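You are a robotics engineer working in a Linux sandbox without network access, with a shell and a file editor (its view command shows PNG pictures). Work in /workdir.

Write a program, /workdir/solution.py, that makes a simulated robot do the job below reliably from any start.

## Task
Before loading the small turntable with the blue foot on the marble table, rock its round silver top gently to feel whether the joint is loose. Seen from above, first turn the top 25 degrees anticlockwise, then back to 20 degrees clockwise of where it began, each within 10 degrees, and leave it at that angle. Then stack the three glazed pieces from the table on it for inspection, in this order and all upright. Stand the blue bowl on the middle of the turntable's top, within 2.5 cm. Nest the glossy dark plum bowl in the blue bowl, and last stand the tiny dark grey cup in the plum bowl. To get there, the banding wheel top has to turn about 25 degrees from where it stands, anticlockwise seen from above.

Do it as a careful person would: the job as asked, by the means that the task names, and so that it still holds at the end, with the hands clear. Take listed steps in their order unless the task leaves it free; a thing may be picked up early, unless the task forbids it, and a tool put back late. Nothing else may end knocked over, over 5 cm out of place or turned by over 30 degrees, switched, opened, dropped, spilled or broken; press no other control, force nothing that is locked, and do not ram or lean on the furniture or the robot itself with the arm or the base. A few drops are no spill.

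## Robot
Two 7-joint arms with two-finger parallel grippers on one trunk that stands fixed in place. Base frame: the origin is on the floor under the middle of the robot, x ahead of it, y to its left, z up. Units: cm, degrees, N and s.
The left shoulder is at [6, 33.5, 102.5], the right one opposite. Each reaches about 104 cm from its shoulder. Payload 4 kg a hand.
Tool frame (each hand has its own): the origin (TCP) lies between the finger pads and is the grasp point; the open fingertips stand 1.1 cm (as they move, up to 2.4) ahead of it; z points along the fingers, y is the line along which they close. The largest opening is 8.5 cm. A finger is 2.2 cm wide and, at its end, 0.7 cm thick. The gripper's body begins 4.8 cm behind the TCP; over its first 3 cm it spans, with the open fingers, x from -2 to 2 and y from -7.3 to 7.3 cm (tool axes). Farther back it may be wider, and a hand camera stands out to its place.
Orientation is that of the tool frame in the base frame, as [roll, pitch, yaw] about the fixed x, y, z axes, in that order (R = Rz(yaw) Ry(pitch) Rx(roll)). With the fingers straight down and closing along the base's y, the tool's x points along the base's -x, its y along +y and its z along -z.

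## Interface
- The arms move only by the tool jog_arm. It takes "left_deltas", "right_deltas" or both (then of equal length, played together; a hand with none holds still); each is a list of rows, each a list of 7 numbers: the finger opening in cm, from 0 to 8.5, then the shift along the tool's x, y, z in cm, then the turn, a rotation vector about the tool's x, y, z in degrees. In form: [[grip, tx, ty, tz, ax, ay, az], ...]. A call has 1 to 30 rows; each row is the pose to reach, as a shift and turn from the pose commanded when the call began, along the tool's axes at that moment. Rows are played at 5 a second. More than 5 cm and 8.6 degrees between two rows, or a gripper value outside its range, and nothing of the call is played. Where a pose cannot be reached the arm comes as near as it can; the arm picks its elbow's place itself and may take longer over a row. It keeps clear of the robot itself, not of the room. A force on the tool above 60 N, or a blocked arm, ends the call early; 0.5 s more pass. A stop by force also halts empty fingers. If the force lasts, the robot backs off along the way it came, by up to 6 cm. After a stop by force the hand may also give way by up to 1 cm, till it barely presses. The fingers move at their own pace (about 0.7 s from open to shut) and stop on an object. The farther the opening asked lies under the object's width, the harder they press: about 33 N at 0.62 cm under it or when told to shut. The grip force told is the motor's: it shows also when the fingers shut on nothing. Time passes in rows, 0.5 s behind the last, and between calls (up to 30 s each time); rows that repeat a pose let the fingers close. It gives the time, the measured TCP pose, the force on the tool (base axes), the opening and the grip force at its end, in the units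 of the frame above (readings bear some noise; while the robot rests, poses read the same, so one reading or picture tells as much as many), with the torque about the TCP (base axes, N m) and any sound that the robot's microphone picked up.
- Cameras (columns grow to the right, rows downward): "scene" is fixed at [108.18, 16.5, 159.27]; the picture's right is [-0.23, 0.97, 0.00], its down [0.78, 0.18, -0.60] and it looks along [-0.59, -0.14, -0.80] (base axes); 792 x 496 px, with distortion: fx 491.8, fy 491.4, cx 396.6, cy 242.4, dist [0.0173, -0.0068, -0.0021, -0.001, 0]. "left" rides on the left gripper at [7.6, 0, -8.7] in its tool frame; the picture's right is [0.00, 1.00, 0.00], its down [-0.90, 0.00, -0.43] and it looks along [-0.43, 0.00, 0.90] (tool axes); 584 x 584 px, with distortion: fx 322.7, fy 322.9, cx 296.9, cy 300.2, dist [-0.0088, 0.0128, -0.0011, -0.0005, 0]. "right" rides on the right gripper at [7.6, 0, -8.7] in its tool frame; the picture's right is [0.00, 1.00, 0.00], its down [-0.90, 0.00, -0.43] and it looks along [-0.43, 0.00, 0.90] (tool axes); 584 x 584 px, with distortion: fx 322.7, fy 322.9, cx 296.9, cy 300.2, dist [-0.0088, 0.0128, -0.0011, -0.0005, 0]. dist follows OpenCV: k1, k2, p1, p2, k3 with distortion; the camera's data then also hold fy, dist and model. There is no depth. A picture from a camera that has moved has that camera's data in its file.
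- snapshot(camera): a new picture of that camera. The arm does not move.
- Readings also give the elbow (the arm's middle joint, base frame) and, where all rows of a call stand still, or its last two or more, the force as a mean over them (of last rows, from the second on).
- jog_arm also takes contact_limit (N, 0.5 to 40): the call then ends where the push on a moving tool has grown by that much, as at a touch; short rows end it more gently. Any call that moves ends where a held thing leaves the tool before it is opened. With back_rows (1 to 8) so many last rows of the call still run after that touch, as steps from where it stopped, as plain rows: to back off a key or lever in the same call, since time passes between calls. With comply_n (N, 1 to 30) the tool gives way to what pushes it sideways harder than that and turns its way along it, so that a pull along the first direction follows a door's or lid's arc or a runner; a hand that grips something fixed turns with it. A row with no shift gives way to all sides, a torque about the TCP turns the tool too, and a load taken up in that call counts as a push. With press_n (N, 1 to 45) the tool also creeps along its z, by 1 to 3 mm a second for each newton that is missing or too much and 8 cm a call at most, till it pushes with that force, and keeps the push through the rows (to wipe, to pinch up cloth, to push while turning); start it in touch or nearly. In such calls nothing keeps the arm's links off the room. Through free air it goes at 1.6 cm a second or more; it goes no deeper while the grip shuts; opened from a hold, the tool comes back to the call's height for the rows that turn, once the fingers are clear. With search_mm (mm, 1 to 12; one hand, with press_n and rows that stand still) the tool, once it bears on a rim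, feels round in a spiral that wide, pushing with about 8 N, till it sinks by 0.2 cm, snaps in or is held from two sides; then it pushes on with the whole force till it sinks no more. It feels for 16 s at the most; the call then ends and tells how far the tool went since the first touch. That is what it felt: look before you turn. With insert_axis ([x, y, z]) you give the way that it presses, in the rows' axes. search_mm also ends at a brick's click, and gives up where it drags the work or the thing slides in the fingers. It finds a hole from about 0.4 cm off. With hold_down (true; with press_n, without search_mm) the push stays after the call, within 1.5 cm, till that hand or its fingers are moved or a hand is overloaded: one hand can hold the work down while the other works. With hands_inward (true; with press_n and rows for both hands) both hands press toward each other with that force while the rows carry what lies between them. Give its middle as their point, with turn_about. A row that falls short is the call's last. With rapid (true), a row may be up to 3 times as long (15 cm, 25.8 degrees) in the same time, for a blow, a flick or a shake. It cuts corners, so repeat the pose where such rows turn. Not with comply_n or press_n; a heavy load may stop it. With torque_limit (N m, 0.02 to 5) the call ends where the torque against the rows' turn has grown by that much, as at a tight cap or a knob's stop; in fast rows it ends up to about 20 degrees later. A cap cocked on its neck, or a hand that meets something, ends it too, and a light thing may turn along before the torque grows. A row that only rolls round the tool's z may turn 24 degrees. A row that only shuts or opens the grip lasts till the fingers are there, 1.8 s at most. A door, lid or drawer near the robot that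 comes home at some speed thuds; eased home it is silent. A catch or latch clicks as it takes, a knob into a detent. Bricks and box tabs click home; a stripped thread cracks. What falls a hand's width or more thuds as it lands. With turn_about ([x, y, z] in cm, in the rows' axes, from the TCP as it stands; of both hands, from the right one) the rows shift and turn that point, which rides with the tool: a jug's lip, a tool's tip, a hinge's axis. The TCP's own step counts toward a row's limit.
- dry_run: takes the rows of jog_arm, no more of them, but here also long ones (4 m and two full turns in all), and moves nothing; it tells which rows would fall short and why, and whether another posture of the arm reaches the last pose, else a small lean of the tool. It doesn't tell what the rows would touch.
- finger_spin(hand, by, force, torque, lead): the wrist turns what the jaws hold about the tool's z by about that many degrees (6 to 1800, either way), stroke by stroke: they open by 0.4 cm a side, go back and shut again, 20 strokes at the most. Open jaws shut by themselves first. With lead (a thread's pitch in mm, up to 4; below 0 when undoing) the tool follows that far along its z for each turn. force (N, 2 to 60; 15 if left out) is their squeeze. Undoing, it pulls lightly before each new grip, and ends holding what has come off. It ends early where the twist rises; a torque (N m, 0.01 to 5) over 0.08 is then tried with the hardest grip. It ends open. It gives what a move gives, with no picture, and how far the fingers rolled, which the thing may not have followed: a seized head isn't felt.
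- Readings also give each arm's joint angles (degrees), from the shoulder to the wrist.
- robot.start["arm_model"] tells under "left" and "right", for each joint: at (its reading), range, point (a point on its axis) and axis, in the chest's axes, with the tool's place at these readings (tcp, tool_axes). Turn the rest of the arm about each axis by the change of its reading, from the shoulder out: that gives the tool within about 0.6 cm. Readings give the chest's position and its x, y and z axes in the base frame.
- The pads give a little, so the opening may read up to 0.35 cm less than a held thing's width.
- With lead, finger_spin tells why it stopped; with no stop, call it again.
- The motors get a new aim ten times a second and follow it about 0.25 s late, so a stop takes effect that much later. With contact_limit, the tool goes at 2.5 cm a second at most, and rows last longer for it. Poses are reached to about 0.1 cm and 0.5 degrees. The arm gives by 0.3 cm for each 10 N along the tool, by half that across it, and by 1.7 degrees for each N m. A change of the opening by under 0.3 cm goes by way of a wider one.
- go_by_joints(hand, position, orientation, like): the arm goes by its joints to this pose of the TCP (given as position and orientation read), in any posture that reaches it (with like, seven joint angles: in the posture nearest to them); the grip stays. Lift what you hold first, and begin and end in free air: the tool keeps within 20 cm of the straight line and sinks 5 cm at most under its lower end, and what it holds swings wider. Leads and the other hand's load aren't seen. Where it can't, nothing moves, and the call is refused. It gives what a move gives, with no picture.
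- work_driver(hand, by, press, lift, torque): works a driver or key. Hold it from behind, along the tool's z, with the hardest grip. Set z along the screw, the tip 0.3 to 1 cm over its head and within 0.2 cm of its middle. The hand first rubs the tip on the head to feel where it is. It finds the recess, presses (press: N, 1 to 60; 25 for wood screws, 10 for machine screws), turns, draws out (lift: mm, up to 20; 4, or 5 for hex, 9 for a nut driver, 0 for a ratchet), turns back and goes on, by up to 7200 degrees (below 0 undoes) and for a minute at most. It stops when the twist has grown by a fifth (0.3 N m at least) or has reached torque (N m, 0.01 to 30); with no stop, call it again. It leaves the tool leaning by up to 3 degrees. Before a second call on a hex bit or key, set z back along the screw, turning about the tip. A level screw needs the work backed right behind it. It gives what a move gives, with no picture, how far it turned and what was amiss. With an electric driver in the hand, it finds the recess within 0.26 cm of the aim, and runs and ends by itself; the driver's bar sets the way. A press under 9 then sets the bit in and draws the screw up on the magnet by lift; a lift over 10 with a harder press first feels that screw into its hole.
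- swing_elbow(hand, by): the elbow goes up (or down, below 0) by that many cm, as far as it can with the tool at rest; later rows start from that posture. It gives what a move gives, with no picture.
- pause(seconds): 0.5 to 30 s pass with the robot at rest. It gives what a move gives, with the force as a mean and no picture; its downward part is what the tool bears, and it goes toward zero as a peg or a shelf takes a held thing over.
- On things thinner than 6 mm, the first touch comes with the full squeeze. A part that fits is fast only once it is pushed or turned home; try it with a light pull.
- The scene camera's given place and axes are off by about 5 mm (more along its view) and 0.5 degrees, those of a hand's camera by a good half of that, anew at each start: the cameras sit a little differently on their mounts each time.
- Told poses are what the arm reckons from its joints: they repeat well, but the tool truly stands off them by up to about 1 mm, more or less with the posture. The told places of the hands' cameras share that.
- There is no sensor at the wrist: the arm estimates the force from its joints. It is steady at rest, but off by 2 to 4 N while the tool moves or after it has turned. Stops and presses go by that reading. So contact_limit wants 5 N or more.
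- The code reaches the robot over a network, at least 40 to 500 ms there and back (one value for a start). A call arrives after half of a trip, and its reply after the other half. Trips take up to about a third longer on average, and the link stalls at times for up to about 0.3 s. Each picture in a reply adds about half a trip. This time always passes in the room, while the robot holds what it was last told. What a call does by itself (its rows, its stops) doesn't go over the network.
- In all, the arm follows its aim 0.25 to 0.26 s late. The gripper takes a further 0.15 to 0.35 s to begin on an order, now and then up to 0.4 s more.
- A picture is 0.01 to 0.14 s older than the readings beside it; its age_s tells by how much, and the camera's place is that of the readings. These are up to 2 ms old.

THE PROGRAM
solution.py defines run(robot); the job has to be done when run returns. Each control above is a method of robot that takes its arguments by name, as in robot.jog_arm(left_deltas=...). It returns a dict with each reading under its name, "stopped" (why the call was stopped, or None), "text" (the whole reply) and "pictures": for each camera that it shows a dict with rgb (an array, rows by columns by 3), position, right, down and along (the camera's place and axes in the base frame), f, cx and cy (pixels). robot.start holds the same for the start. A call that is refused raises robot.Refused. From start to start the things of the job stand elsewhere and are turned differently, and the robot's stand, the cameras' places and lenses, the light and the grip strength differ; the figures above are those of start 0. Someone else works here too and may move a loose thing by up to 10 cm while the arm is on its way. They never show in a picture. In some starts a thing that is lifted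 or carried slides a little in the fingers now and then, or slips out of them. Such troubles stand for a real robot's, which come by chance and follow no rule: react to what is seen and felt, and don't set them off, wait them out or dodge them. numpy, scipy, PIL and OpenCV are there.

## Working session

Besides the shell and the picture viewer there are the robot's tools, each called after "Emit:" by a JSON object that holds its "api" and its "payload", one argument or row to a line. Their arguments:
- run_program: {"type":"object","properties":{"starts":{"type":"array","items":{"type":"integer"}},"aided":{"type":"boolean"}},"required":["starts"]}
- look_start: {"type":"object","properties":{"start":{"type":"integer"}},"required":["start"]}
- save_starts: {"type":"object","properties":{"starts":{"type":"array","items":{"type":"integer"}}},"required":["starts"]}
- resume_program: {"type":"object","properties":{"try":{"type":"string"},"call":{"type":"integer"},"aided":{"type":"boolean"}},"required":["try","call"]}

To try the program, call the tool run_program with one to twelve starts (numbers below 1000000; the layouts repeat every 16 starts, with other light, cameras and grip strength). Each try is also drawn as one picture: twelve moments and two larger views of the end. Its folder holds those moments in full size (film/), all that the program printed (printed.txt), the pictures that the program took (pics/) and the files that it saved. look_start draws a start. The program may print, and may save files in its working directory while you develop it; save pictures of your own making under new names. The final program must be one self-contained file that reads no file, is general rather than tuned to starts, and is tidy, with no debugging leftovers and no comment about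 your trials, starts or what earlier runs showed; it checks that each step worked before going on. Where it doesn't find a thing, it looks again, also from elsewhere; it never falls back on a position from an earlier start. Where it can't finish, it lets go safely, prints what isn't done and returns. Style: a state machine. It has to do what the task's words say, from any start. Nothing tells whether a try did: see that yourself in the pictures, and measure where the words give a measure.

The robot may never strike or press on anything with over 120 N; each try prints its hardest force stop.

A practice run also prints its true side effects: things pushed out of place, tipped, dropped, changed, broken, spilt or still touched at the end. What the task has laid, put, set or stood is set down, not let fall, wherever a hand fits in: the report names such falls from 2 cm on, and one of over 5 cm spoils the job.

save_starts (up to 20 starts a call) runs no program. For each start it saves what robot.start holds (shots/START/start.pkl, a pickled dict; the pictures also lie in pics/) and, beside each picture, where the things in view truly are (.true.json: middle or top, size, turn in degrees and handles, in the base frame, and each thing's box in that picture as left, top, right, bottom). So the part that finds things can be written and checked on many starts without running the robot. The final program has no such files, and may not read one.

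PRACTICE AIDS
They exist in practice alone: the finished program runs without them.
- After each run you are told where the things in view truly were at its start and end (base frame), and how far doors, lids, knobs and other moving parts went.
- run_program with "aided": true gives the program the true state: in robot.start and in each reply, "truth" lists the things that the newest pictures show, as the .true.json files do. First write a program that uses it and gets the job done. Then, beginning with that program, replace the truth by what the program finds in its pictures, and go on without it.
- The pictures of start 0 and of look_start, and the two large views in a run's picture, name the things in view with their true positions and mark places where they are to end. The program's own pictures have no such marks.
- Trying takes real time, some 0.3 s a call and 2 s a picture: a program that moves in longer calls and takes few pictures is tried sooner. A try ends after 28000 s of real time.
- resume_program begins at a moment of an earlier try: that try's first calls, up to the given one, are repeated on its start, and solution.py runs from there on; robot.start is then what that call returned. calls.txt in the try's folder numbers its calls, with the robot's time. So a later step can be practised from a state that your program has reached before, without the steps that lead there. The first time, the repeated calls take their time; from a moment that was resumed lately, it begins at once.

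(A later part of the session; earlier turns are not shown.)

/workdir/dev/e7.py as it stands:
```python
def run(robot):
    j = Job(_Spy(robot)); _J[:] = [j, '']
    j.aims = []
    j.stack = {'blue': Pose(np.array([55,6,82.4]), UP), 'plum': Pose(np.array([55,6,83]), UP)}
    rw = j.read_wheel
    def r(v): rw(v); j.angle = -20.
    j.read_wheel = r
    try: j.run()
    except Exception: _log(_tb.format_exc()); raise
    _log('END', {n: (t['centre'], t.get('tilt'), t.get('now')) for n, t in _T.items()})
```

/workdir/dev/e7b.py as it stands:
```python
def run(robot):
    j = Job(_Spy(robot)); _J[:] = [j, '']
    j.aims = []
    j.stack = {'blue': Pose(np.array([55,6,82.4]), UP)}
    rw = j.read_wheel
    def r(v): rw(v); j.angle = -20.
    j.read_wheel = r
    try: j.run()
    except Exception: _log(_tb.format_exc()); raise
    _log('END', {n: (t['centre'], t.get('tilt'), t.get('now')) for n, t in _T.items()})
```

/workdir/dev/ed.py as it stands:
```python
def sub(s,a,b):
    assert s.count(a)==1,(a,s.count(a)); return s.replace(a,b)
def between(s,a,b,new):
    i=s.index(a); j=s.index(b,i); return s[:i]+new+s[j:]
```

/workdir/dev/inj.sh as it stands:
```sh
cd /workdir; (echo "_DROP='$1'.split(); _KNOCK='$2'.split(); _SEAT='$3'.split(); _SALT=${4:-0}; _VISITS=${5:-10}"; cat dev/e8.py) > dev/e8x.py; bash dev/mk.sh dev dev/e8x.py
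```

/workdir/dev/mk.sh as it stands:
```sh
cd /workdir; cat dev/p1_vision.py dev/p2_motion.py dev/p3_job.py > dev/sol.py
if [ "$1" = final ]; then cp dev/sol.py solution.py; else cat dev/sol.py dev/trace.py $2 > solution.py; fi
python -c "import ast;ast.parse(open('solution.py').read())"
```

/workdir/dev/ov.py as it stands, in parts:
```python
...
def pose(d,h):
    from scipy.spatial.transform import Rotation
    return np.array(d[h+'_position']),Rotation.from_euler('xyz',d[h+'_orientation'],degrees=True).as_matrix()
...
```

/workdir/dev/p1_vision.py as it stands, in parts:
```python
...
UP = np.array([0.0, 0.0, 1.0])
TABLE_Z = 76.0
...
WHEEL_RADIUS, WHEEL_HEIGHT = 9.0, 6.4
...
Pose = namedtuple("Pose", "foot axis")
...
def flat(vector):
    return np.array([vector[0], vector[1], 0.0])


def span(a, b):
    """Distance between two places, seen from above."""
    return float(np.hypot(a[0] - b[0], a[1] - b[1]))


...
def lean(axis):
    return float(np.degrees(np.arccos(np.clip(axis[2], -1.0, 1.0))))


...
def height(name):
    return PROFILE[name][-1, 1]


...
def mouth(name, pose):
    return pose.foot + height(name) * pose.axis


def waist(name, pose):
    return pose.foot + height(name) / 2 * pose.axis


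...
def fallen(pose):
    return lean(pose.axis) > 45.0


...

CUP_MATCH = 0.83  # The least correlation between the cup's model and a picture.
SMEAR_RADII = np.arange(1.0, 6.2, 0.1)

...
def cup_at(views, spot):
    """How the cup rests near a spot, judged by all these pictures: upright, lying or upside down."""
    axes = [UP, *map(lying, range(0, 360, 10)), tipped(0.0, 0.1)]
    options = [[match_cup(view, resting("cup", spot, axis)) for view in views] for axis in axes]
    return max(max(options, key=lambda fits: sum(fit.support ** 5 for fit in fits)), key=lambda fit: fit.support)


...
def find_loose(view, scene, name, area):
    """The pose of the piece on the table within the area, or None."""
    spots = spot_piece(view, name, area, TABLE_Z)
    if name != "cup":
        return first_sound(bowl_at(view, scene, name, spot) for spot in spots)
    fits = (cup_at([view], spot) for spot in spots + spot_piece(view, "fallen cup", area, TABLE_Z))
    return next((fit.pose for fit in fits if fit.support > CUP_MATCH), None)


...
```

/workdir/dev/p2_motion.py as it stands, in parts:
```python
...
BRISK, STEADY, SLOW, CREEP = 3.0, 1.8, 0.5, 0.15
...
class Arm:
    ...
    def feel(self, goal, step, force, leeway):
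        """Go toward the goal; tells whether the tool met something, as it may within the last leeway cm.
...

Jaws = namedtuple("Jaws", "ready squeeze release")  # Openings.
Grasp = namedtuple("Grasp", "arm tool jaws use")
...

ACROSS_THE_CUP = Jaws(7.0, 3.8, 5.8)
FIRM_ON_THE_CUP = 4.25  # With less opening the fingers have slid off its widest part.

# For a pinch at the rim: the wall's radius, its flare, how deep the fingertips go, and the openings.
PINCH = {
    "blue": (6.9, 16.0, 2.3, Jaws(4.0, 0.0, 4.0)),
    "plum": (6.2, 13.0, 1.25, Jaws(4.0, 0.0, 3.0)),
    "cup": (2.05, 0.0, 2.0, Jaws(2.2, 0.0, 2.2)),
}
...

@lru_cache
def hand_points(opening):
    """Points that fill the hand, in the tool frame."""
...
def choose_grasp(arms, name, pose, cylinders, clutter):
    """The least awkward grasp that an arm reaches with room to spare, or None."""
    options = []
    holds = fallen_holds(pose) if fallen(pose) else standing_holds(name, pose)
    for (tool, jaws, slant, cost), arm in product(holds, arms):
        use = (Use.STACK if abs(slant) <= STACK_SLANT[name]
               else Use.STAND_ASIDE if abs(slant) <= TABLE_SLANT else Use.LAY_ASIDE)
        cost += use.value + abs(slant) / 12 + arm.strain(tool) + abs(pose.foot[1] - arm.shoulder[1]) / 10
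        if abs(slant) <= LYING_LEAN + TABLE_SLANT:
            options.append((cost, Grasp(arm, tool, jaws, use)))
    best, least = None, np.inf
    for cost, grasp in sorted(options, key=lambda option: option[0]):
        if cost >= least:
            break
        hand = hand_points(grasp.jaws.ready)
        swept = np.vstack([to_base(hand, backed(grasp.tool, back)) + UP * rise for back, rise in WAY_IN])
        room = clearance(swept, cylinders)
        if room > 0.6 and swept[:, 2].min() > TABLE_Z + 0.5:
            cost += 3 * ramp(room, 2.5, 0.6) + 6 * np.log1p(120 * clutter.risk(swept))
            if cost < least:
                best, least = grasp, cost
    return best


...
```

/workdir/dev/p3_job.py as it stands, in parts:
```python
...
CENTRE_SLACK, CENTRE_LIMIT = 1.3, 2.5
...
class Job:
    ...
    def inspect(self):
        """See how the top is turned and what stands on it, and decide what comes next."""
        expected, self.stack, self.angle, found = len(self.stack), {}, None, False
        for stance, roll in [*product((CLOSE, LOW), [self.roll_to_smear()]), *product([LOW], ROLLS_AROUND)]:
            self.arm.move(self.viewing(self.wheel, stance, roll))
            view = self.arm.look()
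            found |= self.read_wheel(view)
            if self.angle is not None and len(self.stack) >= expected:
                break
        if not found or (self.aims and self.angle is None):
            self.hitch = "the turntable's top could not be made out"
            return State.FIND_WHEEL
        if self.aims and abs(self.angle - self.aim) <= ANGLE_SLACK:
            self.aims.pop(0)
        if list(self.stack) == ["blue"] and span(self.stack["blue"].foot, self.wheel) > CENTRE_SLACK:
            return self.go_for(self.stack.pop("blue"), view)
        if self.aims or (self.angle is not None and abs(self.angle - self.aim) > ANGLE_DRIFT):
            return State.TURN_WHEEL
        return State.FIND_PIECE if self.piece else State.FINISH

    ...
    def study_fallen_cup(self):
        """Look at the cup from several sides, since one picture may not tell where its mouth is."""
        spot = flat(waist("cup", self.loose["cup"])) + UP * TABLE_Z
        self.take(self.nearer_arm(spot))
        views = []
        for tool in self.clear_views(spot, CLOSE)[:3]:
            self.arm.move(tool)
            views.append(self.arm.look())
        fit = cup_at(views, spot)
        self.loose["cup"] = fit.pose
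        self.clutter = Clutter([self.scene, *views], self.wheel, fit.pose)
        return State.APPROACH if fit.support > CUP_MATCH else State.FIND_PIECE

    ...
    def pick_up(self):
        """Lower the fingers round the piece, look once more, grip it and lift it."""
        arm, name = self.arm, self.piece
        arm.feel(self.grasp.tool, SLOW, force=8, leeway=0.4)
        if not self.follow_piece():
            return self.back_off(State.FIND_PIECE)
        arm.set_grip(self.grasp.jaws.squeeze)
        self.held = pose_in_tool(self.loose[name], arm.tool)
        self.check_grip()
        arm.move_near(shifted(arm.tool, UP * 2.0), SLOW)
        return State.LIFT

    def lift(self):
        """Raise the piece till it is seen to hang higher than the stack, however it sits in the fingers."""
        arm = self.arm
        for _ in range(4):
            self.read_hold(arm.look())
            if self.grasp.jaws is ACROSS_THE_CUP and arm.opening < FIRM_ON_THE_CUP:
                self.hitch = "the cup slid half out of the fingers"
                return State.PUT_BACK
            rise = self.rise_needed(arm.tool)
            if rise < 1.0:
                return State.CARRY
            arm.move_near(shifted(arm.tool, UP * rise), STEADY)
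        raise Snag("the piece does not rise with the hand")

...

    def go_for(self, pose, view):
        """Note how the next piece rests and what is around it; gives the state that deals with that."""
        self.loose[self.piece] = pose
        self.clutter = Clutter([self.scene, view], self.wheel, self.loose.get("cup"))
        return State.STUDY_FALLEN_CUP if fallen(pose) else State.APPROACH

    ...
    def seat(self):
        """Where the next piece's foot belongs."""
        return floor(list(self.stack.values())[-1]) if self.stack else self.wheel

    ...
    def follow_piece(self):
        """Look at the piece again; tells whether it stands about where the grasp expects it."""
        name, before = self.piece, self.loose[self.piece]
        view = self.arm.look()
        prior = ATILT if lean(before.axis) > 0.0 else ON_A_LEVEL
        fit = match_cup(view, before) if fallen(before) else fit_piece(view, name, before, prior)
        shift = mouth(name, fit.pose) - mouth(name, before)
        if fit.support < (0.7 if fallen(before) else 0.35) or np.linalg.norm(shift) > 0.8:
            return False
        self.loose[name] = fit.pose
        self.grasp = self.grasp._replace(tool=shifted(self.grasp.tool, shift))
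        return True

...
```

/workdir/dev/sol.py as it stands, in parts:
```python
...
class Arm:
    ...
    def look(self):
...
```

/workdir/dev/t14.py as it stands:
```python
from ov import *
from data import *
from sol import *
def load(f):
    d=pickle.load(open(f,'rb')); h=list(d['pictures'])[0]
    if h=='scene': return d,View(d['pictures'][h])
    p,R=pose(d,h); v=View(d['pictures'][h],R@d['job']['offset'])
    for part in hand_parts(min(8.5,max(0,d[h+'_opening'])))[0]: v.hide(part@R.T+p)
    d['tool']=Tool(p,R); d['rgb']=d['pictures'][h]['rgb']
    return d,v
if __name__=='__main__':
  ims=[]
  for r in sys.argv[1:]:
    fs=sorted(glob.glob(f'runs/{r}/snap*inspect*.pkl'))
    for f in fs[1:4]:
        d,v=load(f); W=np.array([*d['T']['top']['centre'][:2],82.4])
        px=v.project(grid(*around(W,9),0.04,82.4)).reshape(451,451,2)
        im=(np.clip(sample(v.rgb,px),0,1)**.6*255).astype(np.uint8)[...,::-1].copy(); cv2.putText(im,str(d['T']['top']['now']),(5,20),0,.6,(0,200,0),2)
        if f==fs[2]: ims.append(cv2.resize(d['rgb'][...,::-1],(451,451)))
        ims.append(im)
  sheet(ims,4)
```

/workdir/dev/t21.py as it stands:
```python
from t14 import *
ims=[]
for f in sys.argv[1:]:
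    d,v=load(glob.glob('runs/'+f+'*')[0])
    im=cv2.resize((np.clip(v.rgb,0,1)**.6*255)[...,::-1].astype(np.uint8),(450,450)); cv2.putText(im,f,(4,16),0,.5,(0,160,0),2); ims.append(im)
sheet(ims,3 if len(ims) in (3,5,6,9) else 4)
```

View /workdir/v/m.png

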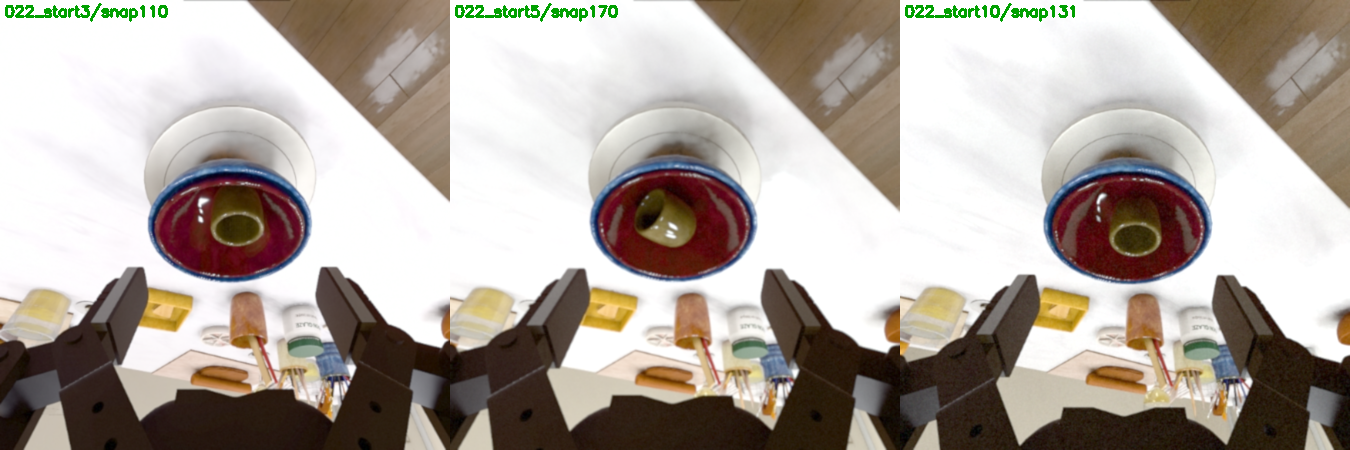

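```bash
cd /workdir/dev; cat > x5.py <<'EOF'
from ed import *
s=open('p1_vision.py').read()
s=sub(s,"CUP_MATCH = 0.83  # The least correlation between the cup's model and a picture.\n","""# The least correlation between the cup's model and a picture: in a search, and where the cup is expected.
CUP_FOUND, CUP_CONFIRMED = 0.83, 0.6

""")
s=sub(s,"fit.support > CUP_MATCH","fit.support > CUP_FOUND")
open('p1_vision.py','w').write(s)
s=open('p2_motion.py').read()
s=sub(s,"""    for (tool, jaws, slant, cost), arm in product(holds, arms):
""","""    if name == "cup" and pose.foot[2] > TABLE_Z + WHEEL_HEIGHT:
        holds, cylinders = nested_holds(holds), []
    for (tool, jaws, slant, cost), arm in product(holds, arms):
""")
s=sub(s,"""@lru_cache
""",'''def nested_holds(holds):
    """Of these ways to hold the cup, those that fit into the bowls: plumb, with the fingers barely open."""
    return [(tool, jaws._replace(ready=jaws.release), slant, cost) for tool, jaws, slant, cost in holds
            if jaws is ACROSS_THE_CUP and lean(-tool.rotation[:, 2]) < 1.0]


@lru_cache
''')
s=sub(s,"FIRM_ON_THE_CUP = 4.25  # With less opening the fingers have slid off its widest part.\n","")
s=sub(s,'''Jaws = namedtuple("Jaws", "ready squeeze release")  # Openings.''','''Jaws = namedtuple("Jaws", "ready squeeze firm release")  # Openings; under firm, the piece is sliding out.''')
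s=sub(s,"Jaws(7.0, 3.8, 5.8)","Jaws(7.0, 3.8, 4.25, 5.8)")
s=sub(s,"Jaws(4.0, 0.0, 4.0)","Jaws(4.0, 0.0, 0.1, 4.0)")
s=sub(s,"Jaws(4.0, 0.0, 3.0)","Jaws(4.0, 0.0, 0.1, 3.0)")
s=sub(s,"Jaws(2.2, 0.0, 2.2)","Jaws(2.2, 0.0, 0.1, 2.2)")
open('p2_motion.py','w').write(s)
s=open('p3_job.py').read()
s=sub(s,"""            if self.grasp.jaws is ACROSS_THE_CUP and arm.opening < FIRM_ON_THE_CUP:
                self.hitch = "the cup slid half out of the fingers"
""","""            if arm.opening < self.grasp.jaws.firm:
                self.hitch = "the piece slid half out of the fingers"
""")
s=sub(s,"""        if list(self.stack) == ["blue"] and span(self.stack["blue"].foot, self.wheel) > CENTRE_SLACK:
            return self.go_for(self.stack.pop("blue"), view)
""","""        misfit = self.strike_misfit(view, fell=len(self.stack) > expected)
        if misfit:
            return self.go_for(misfit, view)
""")
s=sub(s,"""    def go_for(self, pose, view):
""",'''    def strike_misfit(self, view, fell):
        """Strike a piece off the stack that is off the middle, or fell there; gives its pose, if any."""
        if self.piece == "plum" and (fell or span(self.stack["blue"].foot, self.wheel) > CENTRE_SLACK):
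            return self.stack.pop("blue")
        if self.piece is None and fell:
            return Pose(mouth("cup", self.stack.pop("cup")) - UP * height("cup"), UP)
        if self.piece == "cup":
            fit = cup_at([view], self.seat())
            return fit.pose if fit.support > CUP_CONFIRMED else None
        return None

    def go_for(self, pose, view):
''')
s=sub(s,"""spot = flat(waist("cup", self.loose["cup"])) + UP * TABLE_Z""","""spot = waist("cup", self.loose["cup"]) - UP * height("cup") / 2""")
s=sub(s,"fit.support > CUP_MATCH","fit.support > CUP_CONFIRMED")
s=sub(s,"(0.7 if fallen(before) else 0.35)","(CUP_CONFIRMED if fallen(before) else 0.35)")
s=sub(s,"arm.feel(self.grasp.tool, SLOW, force=8, leeway=0.4)","""arm.feel(self.grasp.tool, SLOW, force=8, leeway=0.7 if name == "cup" else 0.4)""")
open('p3_job.py','w').write(s)
for f in ('e7.py','e7b.py'):
    s=open(f).read(); s=sub(s,"def r(v): rw(v); j.angle = -20.","def r(v): ok = rw(v); j.angle = -20.; return ok"); open(f,'w').write(s)
EOF
python x5.py; cd ..; bash dev/mk.sh dev dev/e7.py; for s in 3 5 10; do grep -A5 "INJECT drop cup" runs/022_start$s/log.txt | cut -c1-60 | tail -1; done
```

```text
  108 jog_ l t=209.7 P=[57.38,7.22,97.71] o=5.8 F=[0.4,1.2,-
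  114 jog_ l t=254.4 P=[55.86,1.01,97.28] o=5.81 F=[-0.2,-2.
  129 jog_ l t=289.6 P=[49.55,1.54,97.32] o=5.83 F=[0.4,-1.6
```

Emit:
{"api": "resume_program", "payload": {
  "try": "022_start5",
  "call": 116,
  "aided": true
}}

```text
start 5: the program ran to its end; ended at 1082 s after 292 calls; force stops 0; side effects: grey cup tipped; grey cup was dropped, not set down; glazed cup was let fall 10 cm into its place; picture: runs/023_start5/film.png
truly, at the start (base frame, cm): banding wheel top middle [55.0, -4.0, 81.7], turned to 90.0 degrees (shut 0.0, open 360.0); glazed bowl middle [65.7, -31.6, 79.1], turned -170.0 degrees; banding wheel plate top [55.0, -4.0, 82.4], turned 180.0 degrees; glazed bowl middle [85.2, -21.9, 78.8], turned 56.0 degrees; glazed bowl top [65.7, -31.6, 76.6], turned -170.0 degrees; glazed cup middle [62.3, 29.5, 78.3], turned -58.0 degrees; plum bowl top [85.2, -21.9, 76.6], turned 56.0 degrees; calliper wing nut middle [45.5, -47.0, 77.4], turned to 0.0 degrees (shut 0.0, open 180.0); calliper leg middle [52.9, -44.7, 76.6], turned to 0.0 degrees (shut 0.0, open 60.0); wooden callipers middle [54.3, -48.8, 76.9], turned 180.0 degrees; banding wheel middle [55.0, -4.0, 78.1], turned 90.0 degrees; wine glass middle [72.0, -56.0, 85.7], turned 180.0 degrees; stirring stick middle [77.9, 17.0, 85.3], turned -177.0 degrees; lid middle [85.0, -46.0, 104.7], turned -100.0 degrees; glaze brush middle [77.1, 18.0, 85.4], turned -174.0 degrees
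truly, at the end (base frame, cm): banding wheel top middle [55.0, -4.0, 81.7], turned to 70.6 degrees (shut 0.0, open 360.0); glazed bowl middle [54.8, -4.2, 85.6], turned -79.0 degrees; glazed bowl middle [54.7, -4.2, 85.9], turned 100.0 degrees; glazed bowl top [54.8, -4.2, 83.0], turned -79.0 degrees; glazed cup middle [55.6, -4.4, 85.9], turned -150.0 degrees; plum bowl top [54.7, -4.2, 83.6], turned 100.0 degrees; calliper wing nut middle [45.5, -47.0, 77.4], turned to 0.0 degrees (shut 0.0, open 180.0); calliper leg middle [52.9, -44.7, 76.6], turned to 0.0 degrees (shut 0.0, open 60.0); wooden callipers middle [54.3, -48.8, 76.9], turned 180.0 degrees; unfired clay bowl middle [55.0, 62.0, 78.7], turned 180.0 degrees; wine glass middle [72.0, -56.0, 85.7], turned 180.0 degrees; rubber stamp middle [51.0, -65.0, 79.5], turned -90.0 degrees
truly, parts that move: banding wheel top turns from 0 (shut) to 360 (open) degrees: 90 at the start, 62.7 to 115.1 on the way, 70.6 at the end; calliper wing nut turns from 0 (shut) to 180 (open) degrees: 0 at the start, 0 to 0 on the way, 0 at the end; calliper leg turns from 0 (shut) to 60 (open) degrees: 0 at the start, 0 to 0 on the way, 0 at the end
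Not done: stand the cup in the plum bowl.
The last trouble was that the next piece was not found on the table.
```

Emit:
{"api": "resume_program", "payload": {
  "try": "022_start3",
  "call": 110,
  "aided": true
}}

```text
start 3: the program ran to its end; ended at 263 s after 28 calls; force stops 0; side effects: grey cup was dropped, not set down; glazed cup was let fall 7 cm into its place; picture: runs/024_start3/film.png
truly, at the start (base frame, cm): banding wheel top middle [55.0, 6.0, 81.7], turned to 90.0 degrees (shut 0.0, open 360.0); glazed bowl middle [65.0, -23.0, 79.1], turned 180.0 degrees; banding wheel plate top [55.0, 6.0, 82.4], turned 180.0 degrees; glazed bowl middle [74.0, -4.0, 78.8], turned -161.0 degrees; glazed bowl top [65.0, -23.0, 76.6], turned 180.0 degrees; glazed cup middle [69.6, 11.4, 78.3], turned 52.0 degrees; plum bowl top [74.0, -4.0, 76.6], turned -161.0 degrees; calliper leg middle [52.9, -34.7, 76.6], turned to 0.0 degrees (shut 0.0, open 60.0); banding wheel middle [55.0, 6.0, 78.1], turned 90.0 degrees; calliper wing nut middle [45.5, -37.0, 77.4], turned to 0.0 degrees (shut 0.0, open 180.0); wooden callipers middle [54.3, -38.8, 76.9], turned 180.0 degrees; wine glass middle [72.0, -46.0, 85.7], turned 180.0 degrees; lid middle [85.0, -36.0, 104.7], turned -100.0 degrees; white wine bottle middle [85.0, -36.0, 90.8], turned -100.0 degrees; stirring stick middle [77.9, 27.0, 85.3], turned -177.0 degrees; glaze brush middle [77.1, 28.0, 85.4], turned -174.0 degrees
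truly, at the end (base frame, cm): banding wheel top middle [55.0, 6.0, 81.7], turned to 70.0 degrees (shut 0.0, open 360.0); glazed bowl middle [55.2, 6.1, 85.6], turned 164.0 degrees; banding wheel plate top [55.0, 6.0, 82.4], turned 160.0 degrees; glazed bowl middle [55.1, 5.9, 86.1], turned -141.0 degrees; glazed bowl top [55.2, 6.1, 83.0], turned 164.0 degrees; glazed cup middle [55.0, 5.8, 86.2], turned 61.0 degrees; plum bowl top [55.0, 5.8, 83.9], turned -141.0 degrees; calliper wing nut middle [45.5, -37.0, 77.4], turned to 0.0 degrees (shut 0.0, open 180.0); calliper leg middle [52.9, -34.7, 76.6], turned to 0.0 degrees (shut 0.0, open 60.0); wooden callipers middle [54.3, -38.8, 76.9], turned 180.0 degrees; rubber stamp middle [51.0, -55.0, 79.5], turned -90.0 degrees; wine glass middle [72.0, -46.0, 85.7], turned 180.0 degrees
truly, parts that move: banding wheel top turns from 0 (shut) to 360 (open) degrees: 90 at the start, 68.2 to 114.8 on the way, 70 at the end; calliper leg turns from 0 (shut) to 60 (open) degrees: 0 at the start, 0 to 0 on the way, 0 at the end; calliper wing nut turns from 0 (shut) to 180 (open) degrees: 0 at the start, 0 to 0 on the way, 0 at the end
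Done: the top was rocked and stands at -20 degrees, with the pieces stacked on it.
```

```bash
cd /workdir; sed -n '/^APPROACH/,$p' runs/024_start3/log.txt | grep -v snap | cut -c1-230; head -32 runs/023_start5/log.txt | grep -v snap | cut -c1-200;  python dev/t21.py $(ls runs/023_start5/snap*{study,approach}* | sort | head -4| sed 's/runs\///; s/_[lr].*//')
```

```text
APPROACH cup
    > grasp left 5.8 cam -135 tip 0 inward 0 roll 105 stretch 57.5 fit True room 0.0 risk 0.0000 0.1s cup@[53.86  5.98 86.21] lean 0.0 err [-0.04  0.08 -0.09] true 4
  7 jog_ l t=226.6 P=[53.87,6.04,99.06] o=5.8 F=[1.0,-0.6,-0.7] J6,7=[81.1,89.1] 
  8 jog_ l t=228.4 P=[53.88,6.0,92.6] o=5.8 F=[0.4,-1.8,-0.6] J6,7=[71.2,87.0] 
    > follow_piece True cup@[53.97  6.01 86.21] lean 0.0 err [ 0.07  0.11 -0.09] true 4
PICK_UP cup
  10 jog_ l t=232.2 P=[54.03,5.98,87.71] o=5.8 F=[0.7,1.4,1.6] J6,7=[64.8,85.4] top=68.7 blue=([55.2,6.1,85.6],163.0,0) cup=([53.9,5.9,86.3],61.0,4) 
    > follow_piece True cup@[54.    5.88 86.21] lean 0.0 err [ 0.1  -0.02 -0.09] true 4
  12 jog_ l t=234.1 P=[53.99,5.97,87.58] o=4.76 F=[-0.6,1.7,-0.7] J6,7=[64.6,85.4] top=69.8 blue=([55.2,6.1,85.6],164.0,0) plum=([55.1,5.9,86.1],-141.0,4) cup=([54.0,5.9,86.3],62.0,4) 
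  13 jog_ l t=236.0 P=[53.99,6.01,89.66] o=4.76 F=[0.3,2.1,-1.8] J6,7=[67.3,86.1] cup=([53.9,5.9,88.3],62.0,4) 
LIFT cup
    > read_hold [ 0.1  -0.08  3.73] cup@[54.    5.91 88.23] lean 0.5 err [ 0.1   0.01 -0.07] true 4
  15 jog_ l t=238.3 P=[53.98,6.08,97.51] o=4.76 F=[0.9,0.8,-1.4] J6,7=[78.3,89.0] cup=([53.9,6.0,96.2],62.0,4) 
    > read_hold [ 0.15 -0.05  3.69] cup@[53.96  5.98 96.12] lean 1.2 err [ 0.06 -0.02 -0.08] true 4
CARRY cup
  17 jog_ l t=239.5 P=[54.76,5.68,97.4] o=4.76 F=[0.3,0.4,-1.3] J6,7=[79.0,88.7] cup=([54.7,5.6,96.1],62.0,3) 
SET_DOWN cup
    > read_hold [ 0.18 -0.06  3.65] cup@[54.76  5.59 96.04] lean 0.6 err [-0.04 -0.01 -0.06] true 2
    > read_seat True [55.02  5.7  83.92]
  19 jog_ l t=242.4 P=[55.15,5.86,90.6] o=4.76 F=[-0.6,0.5,-0.1] J6,7=[69.1,86.2] cup=([55.1,5.8,89.3],61.0,2) 
    > read_hold [ 0.14 -0.08  3.58] cup@[55.19  5.77 89.32] lean 0.7 err [ 0.09 -0.03  0.02] true 2
  21 jog_ l t=247.7 P=[54.99,5.78,88.08] o=4.76 F=[0.8,0.3,-0.1] J6,7=[66.3,85.6] cup=([54.9,5.7,86.8],61.0,2) 
  22 jog_ l t=250.3 P=[55.07,5.87,87.55] o=4.76 F=[0.7,0.6,0.4] J6,7=[65.6,85.6] top=70.2 plum=([55.1,5.9,86.1],-140.0,4) cup=([55.0,5.8,86.2],62.0,4) stopped in row 10 (left hand): the force on the tool changed by as much as was 
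  23 jog_ l t=251.8 P=[55.02,5.79,87.53] o=5.88 F=[1.6,0.3,-0.6] J6,7=[65.6,85.5] top=70.0 plum=([55.1,5.9,86.1],-141.0,4) cup=([55.0,5.8,86.2],61.0,4) 
  24 jog_ l t=254.5 P=[54.94,5.67,91.06] o=5.88 F=[-0.5,0.2,-0.9] J6,7=[70.1,86.7] 
  25 jog_ l t=255.9 P=[54.86,5.74,98.93] o=5.88 F=[1.1,-0.4,-1.5] J6,7=[81.4,89.6] 
INSPECT None
  26 jog_ l t=258.6 P=[48.87,5.21,98.03] o=8.52 F=[1.2,-0.8,-0.5] J6,7=[59.1,102.3] 
    > read_wheel [54.81  5.93 82.4 ] angle None true -20.0 blue@[54.94  6.02 85.55] lean 0.0 err [-0.26 -0.08 -0.05] true 0 | plum@[54.94  5.78 86.13] lean 2.8 err [-0.16 -0.12  0.03] true 4 | cup@[54.83  5.7  86.19] lean 4.0 err 
FINISH None
  28 jog_ l t=263.0 P=[40.13,36.08,110.02] o=8.52 F=[0.6,-0.9,-0.2] J6,7=[83.5,137.1] 
END {'top': ([55.0, 6.0, 81.7], None, 70.0), 'blue': ([55.2, 6.1, 85.6], 0, None), 'plum': ([55.1, 5.9, 86.1], 4, None), 'cup': ([55.0, 5.8, 86.2], 4, None), 'wheel': ([55.0, 6.0, 78.1], 0, None)}
FIND_WHEEL cup
  1 jog_ l t=262.4 P=[40.02,36.02,109.96] o=8.51 F=[1.4,-1.4,-1.9] J6,7=[83.3,139.2] top=70.6 blue=([54.8,-4.2,85.6],-79.0,0) plum=([54.7,-4.2,85.9],100.0,0) cup=([55.6,-4.4,85.9],-150.0,81) 
  3 jog_ r t=267.3 P=[51.03,-5.3,109.88] o=8.51 F=[-3.2,0.3,0.7] J6,7=[87.8,104.4] wheel=([55.0,-4.0,78.1],90.0,0) 
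INSPECT cup
  5 jog_ r t=270.1 P=[48.99,-3.58,98.05] o=8.51 F=[-0.8,-0.1,1.0] J6,7=[73.5,92.0] 
    > read_wheel [54.91 -3.91 82.4 ] angle 0.0 true -19.4 blue@[54.6  -4.08 85.55] lean 0.0 err [-0.2   0.12 -0.05] true 0 | plum@[54.48 -4.17 85.99] lean 2.5 err [-0.22  0.03  0.09] true 0
FIND_PIECE cup
  8 jog_ r t=274.1 P=[46.12,-4.82,110.03] o=8.51 F=[-0.8,0.1,0.9] J6,7=[85.7,101.7] 
  10 jog_ r t=276.6 P=[41.48,-5.21,110.02] o=8.51 F=[-0.5,-0.7,0.9] J6,7=[83.9,100.1] 
  12 jog_ r t=281.4 P=[40.06,-35.99,109.97] o=8.51 F=[-1.3,0.9,-0.8] J6,7=[94.7,101.5] 
  13 jog_ l t=286.4 P=[72.96,15.83,109.97] o=8.51 F=[-0.8,-1.3,-1.6] J6,7=[90.7,134.6] 
  15 jog_ l t=290.8 P=[48.94,-0.04,110.17] o=8.51 F=[0.6,-2.6,-2.8] J6,7=[74.5,122.5] 
  17 jog_ l t=296.2 P=[40.03,36.07,109.95] o=8.51 F=[0.7,-1.3,-0.8] J6,7=[83.5,139.6] 
  18 jog_ r t=298.7 P=[49.53,-22.41,109.91] o=8.51 F=[-1.6,-0.6,0.3] J6,7=[85.4,98.6] 
  20 jog_ r t=302.2 P=[40.03,-36.12,110.01] o=8.51 F=[-0.5,0.5,0.2] J6,7=[94.1,102.3] 
  21 jog_ l t=304.7 P=[49.62,22.43,109.94] o=8.51 F=[-1.4,-1.3,-2.7] J6,7=[69.5,123.5] 
  23 jog_ l t=309.1 P=[67.95,2.66,110.04] o=8.51 F=[-0.1,-2.2,-3.0] J6,7=[90.5,133.9] 
  25 jog_ l t=315.0 P=[40.17,36.2,109.98] o=8.51 F=[0.4,-2.3,-0.1] J6,7=[83.6,139.1] 
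  26 jog_ r t=319.6 P=[74.28,-22.29,110.03] o=8.51 F=[-1.6,0.5,0.2] J6,7=[99.1,126.2] 
  28 jog_ r t=324.9 P=[39.99,-36.0,110.07] o=8.51 F=[-0.3,1.6,-0.4] J6,7=[93.9,102.2] ls: cannot access 'runs/023_start5/snap*study*': No such file or directory
ls: cannot access 'runs/023_start5/snap*approach*': No such file or directory
Traceback (most recent call last):
  File "/workdir/dev/t21.py", line 6, in <module>
    sheet(ims,3 if len(ims) in (3,5,6,9) else 4)
    ~~~~~^^^^^^^^^^^^^^^^^^^^^^^^^^^^^^^^^^^^^^^
  File "/workdir/dev/ov.py", line 20, in sheet
    cv2.imwrite(f,np.vstack([np.hstack(ims[i:i+cols]) for i in range(0,len(ims),cols)]))
                  ~~~~~~~~~^^^^^^^^^^^^^^^^^^^^^^^^^^^^^^^^^^^^^^^^^^^^^^^^^^^^^^^^^^^^
ValueError: need at least one array to concatenate
```

View /workdir/v/m.png

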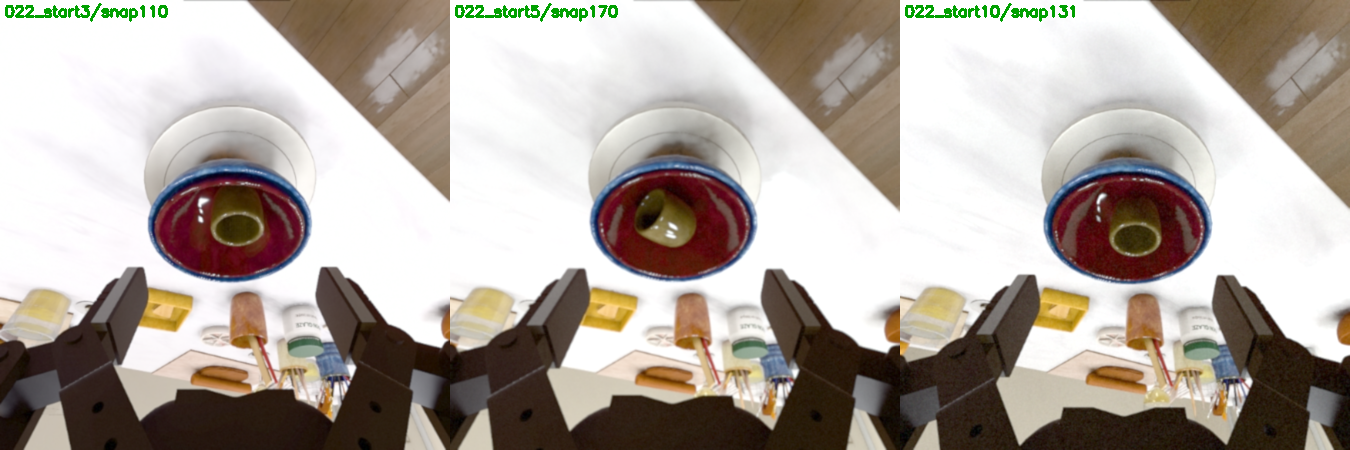

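```bash
cd /workdir/dev; cat > x6.py <<'EOF'
from ed import *
s=open('p3_job.py').read()
s=sub(s,"self.strike_misfit(view, fell=","self.strike_misfit(fell=")
s=sub(s,"def strike_misfit(self, view, fell)","def strike_misfit(self, fell)")
s=sub(s,"cup_at([view], self.seat())","cup_at([self.arm.look()], self.seat())")
open('p3_job.py','w').write(s)
for f in ('e7.py','e7b.py'):
    s=open(f).read(); open(f,'w').write('MOST_VISITS = 6\n'+s)
EOF
python x6.py; cd ..; bash dev/mk.sh dev dev/e7.py; tail -2 runs/016_start211/calls.txt
```

```text
106 198.5 s snapshot
107 203.1 s jog_arm
```

Emit:
{"api": "resume_program", "payload": {
  "try": "022_start5",
  "call": 116,
  "aided": true
}}

```text
start 5: the program ran to its end; ended at 473 s after 91 calls; force stops 0; side effects: grey cup was dropped, not set down; glazed cup was let fall 8 cm into its place; picture: runs/025_start5/film.png
truly, at the start (base frame, cm): banding wheel top middle [55.0, -4.0, 81.7], turned to 90.0 degrees (shut 0.0, open 360.0); glazed bowl middle [65.7, -31.6, 79.1], turned -170.0 degrees; banding wheel plate top [55.0, -4.0, 82.4], turned 180.0 degrees; glazed bowl middle [85.2, -21.9, 78.8], turned 56.0 degrees; glazed bowl top [65.7, -31.6, 76.6], turned -170.0 degrees; glazed cup middle [62.3, 29.5, 78.3], turned -58.0 degrees; plum bowl top [85.2, -21.9, 76.6], turned 56.0 degrees; calliper wing nut middle [45.5, -47.0, 77.4], turned to 0.0 degrees (shut 0.0, open 180.0); calliper leg middle [52.9, -44.7, 76.6], turned to 0.0 degrees (shut 0.0, open 60.0); wooden callipers middle [54.3, -48.8, 76.9], turned 180.0 degrees; banding wheel middle [55.0, -4.0, 78.1], turned 90.0 degrees; wine glass middle [72.0, -56.0, 85.7], turned 180.0 degrees; stirring stick middle [77.9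, 17.0, 85.3], turned -177.0 degrees; lid middle [85.0, -46.0, 104.7], turned -100.0 degrees; glaze brush middle [77.1, 18.0, 85.4], turned -174.0 degrees
truly, at the end (base frame, cm): banding wheel top middle [55.0, -4.0, 81.7], turned to 71.0 degrees (shut 0.0, open 360.0); glazed bowl middle [54.9, -4.2, 85.6], turned -79.0 degrees; banding wheel plate top [55.0, -4.0, 82.4], turned 161.0 degrees; glazed bowl middle [54.8, -4.2, 85.9], turned 100.0 degrees; glazed bowl top [54.9, -4.2, 83.0], turned -79.0 degrees; glazed cup middle [54.9, -4.1, 86.0], turned -47.0 degrees; plum bowl top [54.8, -4.2, 83.6], turned 100.0 degrees; calliper wing nut middle [45.5, -47.0, 77.4], turned to 0.0 degrees (shut 0.0, open 180.0); calliper leg middle [52.9, -44.7, 76.6], turned to 0.0 degrees (shut 0.0, open 60.0); wooden callipers middle [54.3, -48.8, 76.9], turned 180.0 degrees; unfired clay bowl middle [55.0, 62.0, 78.7], turned 180.0 degrees; rubber stamp middle [51.0, -65.0, 79.5], turned -90.0 degrees; wine glass middle [72.0, -56.0, 85.7], turned 180.0 degrees
truly, parts that move: banding wheel top turns from 0 (shut) to 360 (open) degrees: 90 at the start, 70.6 to 90 on the way, 71 at the end; calliper wing nut turns from 0 (shut) to 180 (open) degrees: 0 at the start, 0 to 0 on the way, 0 at the end; calliper leg turns from 0 (shut) to 60 (open) degrees: 0 at the start, 0 to 0 on the way, 0 at the end
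Done: the top was rocked and stands at -20 degrees, with the pieces stacked on it.
```

Emit:
{"api": "resume_program", "payload": {
  "try": "016_start211",
  "call": 106,
  "aided": true
}}

```text
start 211: the program ran to its end; ended at 248 s after 28 calls; force stops 0; side effects: none; picture: runs/026_start211/film.png
truly, at the start (base frame, cm): banding wheel top middle [55.0, 6.0, 81.7], turned to 90.0 degrees (shut 0.0, open 360.0); glazed bowl middle [65.0, -23.0, 79.1], turned 180.0 degrees; banding wheel plate top [55.0, 6.0, 82.4], turned 180.0 degrees; glazed bowl middle [74.0, -4.0, 78.8], turned -161.0 degrees; glazed bowl top [65.0, -23.0, 76.6], turned 180.0 degrees; glazed cup middle [69.6, 11.4, 78.3], turned 52.0 degrees; plum bowl top [74.0, -4.0, 76.6], turned -161.0 degrees; banding wheel middle [55.0, 6.0, 78.1], turned 90.0 degrees; stirring stick middle [77.9, 27.0, 85.3], turned -177.0 degrees; glaze brush middle [77.1, 28.0, 85.4], turned -174.0 degrees; calliper wing nut middle [45.5, -37.0, 77.4], turned to 0.0 degrees (shut 0.0, open 180.0); calliper leg middle [52.9, -34.7, 76.6], turned to 0.0 degrees (shut 0.0, open 60.0); glaze jar lid middle [78.0, 42.0, 84.4], turned -90.0 degrees; brush beaker middle [80.0, 28.0, 80.8], turned 180.0 degrees; wooden callipers middle [54.3, -38.8, 76.9], turned 180.0 degrees; glaze jar middle [78.0, 42.0, 80.4], turned -90.0 degrees
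truly, at the end (base frame, cm): banding wheel top middle [55.0, 6.0, 81.7], turned to 68.7 degrees (shut 0.0, open 360.0); glazed bowl middle [55.2, 5.9, 85.6], turned -131.0 degrees; banding wheel plate top [55.0, 6.0, 82.4], turned 159.0 degrees; glazed bowl middle [55.2, 6.0, 85.9], turned -140.0 degrees; glazed bowl top [55.2, 5.9, 83.0], turned -131.0 degrees; glazed cup middle [55.4, 6.2, 86.0], turned 43.0 degrees; plum bowl top [55.2, 6.0, 83.6], turned -140.0 degrees; calliper wing nut middle [45.5, -37.0, 77.4], turned to 0.0 degrees (shut 0.0, open 180.0); calliper leg middle [52.9, -34.7, 76.6], turned to 0.0 degrees (shut 0.0, open 60.0); wooden callipers middle [54.3, -38.8, 76.9], turned 180.0 degrees; rubber stamp middle [51.0, -55.0, 79.5], turned -90.0 degrees; wine glass middle [72.0, -46.0, 85.7], turned 180.0 degrees
truly, parts that move: banding wheel top turns from 0 (shut) to 360 (open) degrees: 90 at the start, 68.7 to 114.8 on the way, 68.7 at the end; calliper wing nut turns from 0 (shut) to 180 (open) degrees: 0 at the start, 0 to 0 on the way, 0 at the end; calliper leg turns from 0 (shut) to 60 (open) degrees: 0 at the start, 0 to 0 on the way, 0 at the end
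Done: the top was rocked and stands at -20 degrees, with the pieces stacked on it.
```

```bash
cd /workdir; python dev/rep2.py 025 026; grep "cup=\|^[A-Z]\|!!" runs/025_start5/log.txt | sed 's/F=.*J6,7=[^ ]*//; s/jog_ //' | cut -c1-130 | head -80
```

```text
025_start5 71.0 [0, 0, 0] 0.0/81 0.1/2 0.0/0 ['cup 5.8 tip0 F room0.0 risk0.0000', 'cup 7.0 tip30 F room9.4 risk0.0000']
026_start211 68.7 [0, 0, 0] 0.0/1 ['cup 5.8 tip0 T room0.0 risk0.0000']
FIND_WHEEL cup
  1 l t=262.4 P=[40.01,36.03,109.96] o=8.51  top=70.6 blue=([54.8,-4.2,85.6],-79.0,0) plum=([54.7,-4.2,85.9],100.0,0) cup=([55.6,-
INSPECT cup
STUDY_FALLEN_CUP cup
APPROACH cup
PICK_UP cup
  19 r t=301.8 P=[55.53,-4.69,87.29] o=5.85  top=70.8 blue=([54.9,-4.2,85.6],-79.0,0) plum=([54.8,-4.2,86.0],100.0,2) cup=([55.7,-
  21 r t=304.3 P=[55.55,-4.72,87.32] o=4.75  top=70.6 plum=([54.8,-4.2,85.9],100.0,0) cup=([55.6,-4.4,85.9],-151.0,81) 
  22 r t=306.4 P=[55.55,-4.73,89.25] o=4.75  cup=([55.6,-4.4,87.8],-151.0,81) 
LIFT cup
  24 r t=309.4 P=[55.58,-4.71,97.28] o=4.75  cup=([55.6,-4.4,95.8],-151.0,81) 
CARRY cup
  26 r t=314.2 P=[49.59,-24.21,97.17] o=4.75  cup=([49.7,-23.9,95.7],-157.0,81) 
SET_DOWN cup
  28 r t=320.1 P=[49.69,-24.18,82.46] o=4.75  cup=([49.8,-23.9,81.0],-157.0,81) 
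  30 r t=326.0 P=[49.66,-24.27,80.01] o=4.75  cup=([49.7,-23.9,78.6],-157.0,81) 
  31 r t=328.2 P=[49.61,-24.16,79.68] o=4.75  cup=([49.7,-23.8,78.2],-157.0,81) stopped in row 6 (right hand): the force on the to
  32 r t=330.1 P=[49.61,-24.16,79.68] o=5.89  cup=([49.9,-24.0,78.2],-178.0,83) 
FIND_PIECE cup
STUDY_FALLEN_CUP cup
APPROACH cup
PICK_UP cup
  51 r t=376.9 P=[49.64,-24.87,79.34] o=4.75  cup=([49.8,-24.0,78.2],-178.0,83) 
  52 r t=379.0 P=[49.65,-24.84,81.32] o=4.75  cup=([49.9,-23.9,80.2],-178.0,83) 
LIFT cup
  54 r t=383.4 P=[49.61,-24.84,97.01] o=4.75  cup=([49.8,-23.9,95.8],-178.0,83) 
CARRY cup
  56 r t=389.4 P=[51.17,-31.96,96.89] o=4.75  cup=([51.6,-32.6,95.6],-81.0,13) 
  57 r t=391.5 P=[51.38,-33.2,96.79] o=4.75  cup=([51.8,-34.1,95.8],-79.0,2) 
SET_DOWN cup
  58 snap r t=391.5 cup=([51.8,-34.1,95.7],-79.0,2) 
  59 r t=397.2 P=[51.41,-33.33,82.1] o=4.75  cup=([51.9,-34.2,81.1],-78.0,2) 
  61 r t=403.3 P=[51.4,-33.24,79.53] o=4.75  cup=([51.9,-34.1,78.5],-78.0,3) 
  62 r t=405.4 P=[51.4,-33.22,79.42] o=4.75  cup=([51.9,-34.1,78.4],-78.0,2) stopped in row 6 (right hand): the force on the tool 
  63 r t=407.3 P=[51.39,-33.34,79.4] o=5.81  cup=([51.8,-34.2,78.3],-78.0,0) 
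FIND_PIECE cup
APPROACH cup
PICK_UP cup
  74 r t=431.7 P=[51.96,-33.93,79.74] o=4.6  cup=([51.9,-34.2,78.3],-77.0,0) 
  75 r t=433.8 P=[52.01,-33.93,81.75] o=4.6  cup=([52.0,-34.2,80.3],-77.0,0) 
LIFT cup
  77 r t=438.1 P=[51.97,-33.99,97.35] o=4.6  cup=([51.9,-34.2,95.9],-77.0,0) 
  78 snap r t=438.1 cup=([52.0,-34.2,95.9],-77.0,0) 
CARRY cup
  79 r t=444.1 P=[54.3,-5.53,97.24] o=4.6  cup=([54.4,-5.8,95.8],-49.0,1) 
  80 r t=445.5 P=[54.57,-4.03,97.45] o=4.6  cup=([54.7,-4.2,96.1],-47.0,1) 
SET_DOWN cup
  82 r t=449.0 P=[54.74,-3.96,90.52] o=4.6  cup=([54.9,-4.2,89.1],-47.0,0) 
  83 snap r t=449.0 cup=([54.9,-4.2,89.2],-48.0,1) 
  84 r t=455.0 P=[54.88,-3.88,88.05] o=4.6  cup=([55.0,-4.1,86.7],-47.0,1) 
  85 r t=458.1 P=[54.84,-3.93,87.39] o=4.6  top=71.0 cup=([54.9,-4.1,86.0],-47.0,0) stopped in row 10 (right hand): the force on t
INSPECT None
FINISH None
END {'top': ([55.0, -4.0, 81.7], None, 71.0), 'blue': ([54.9, -4.2, 85.6], 0, None), 'plum': ([54.8, -4.2, 85.9], 0, None), 'cup':
```

```bash
cd /workdir; bash dev/inj.sh "" "blue plum cup" "blue plum cup" 3 10
```

```text
(no output)
```

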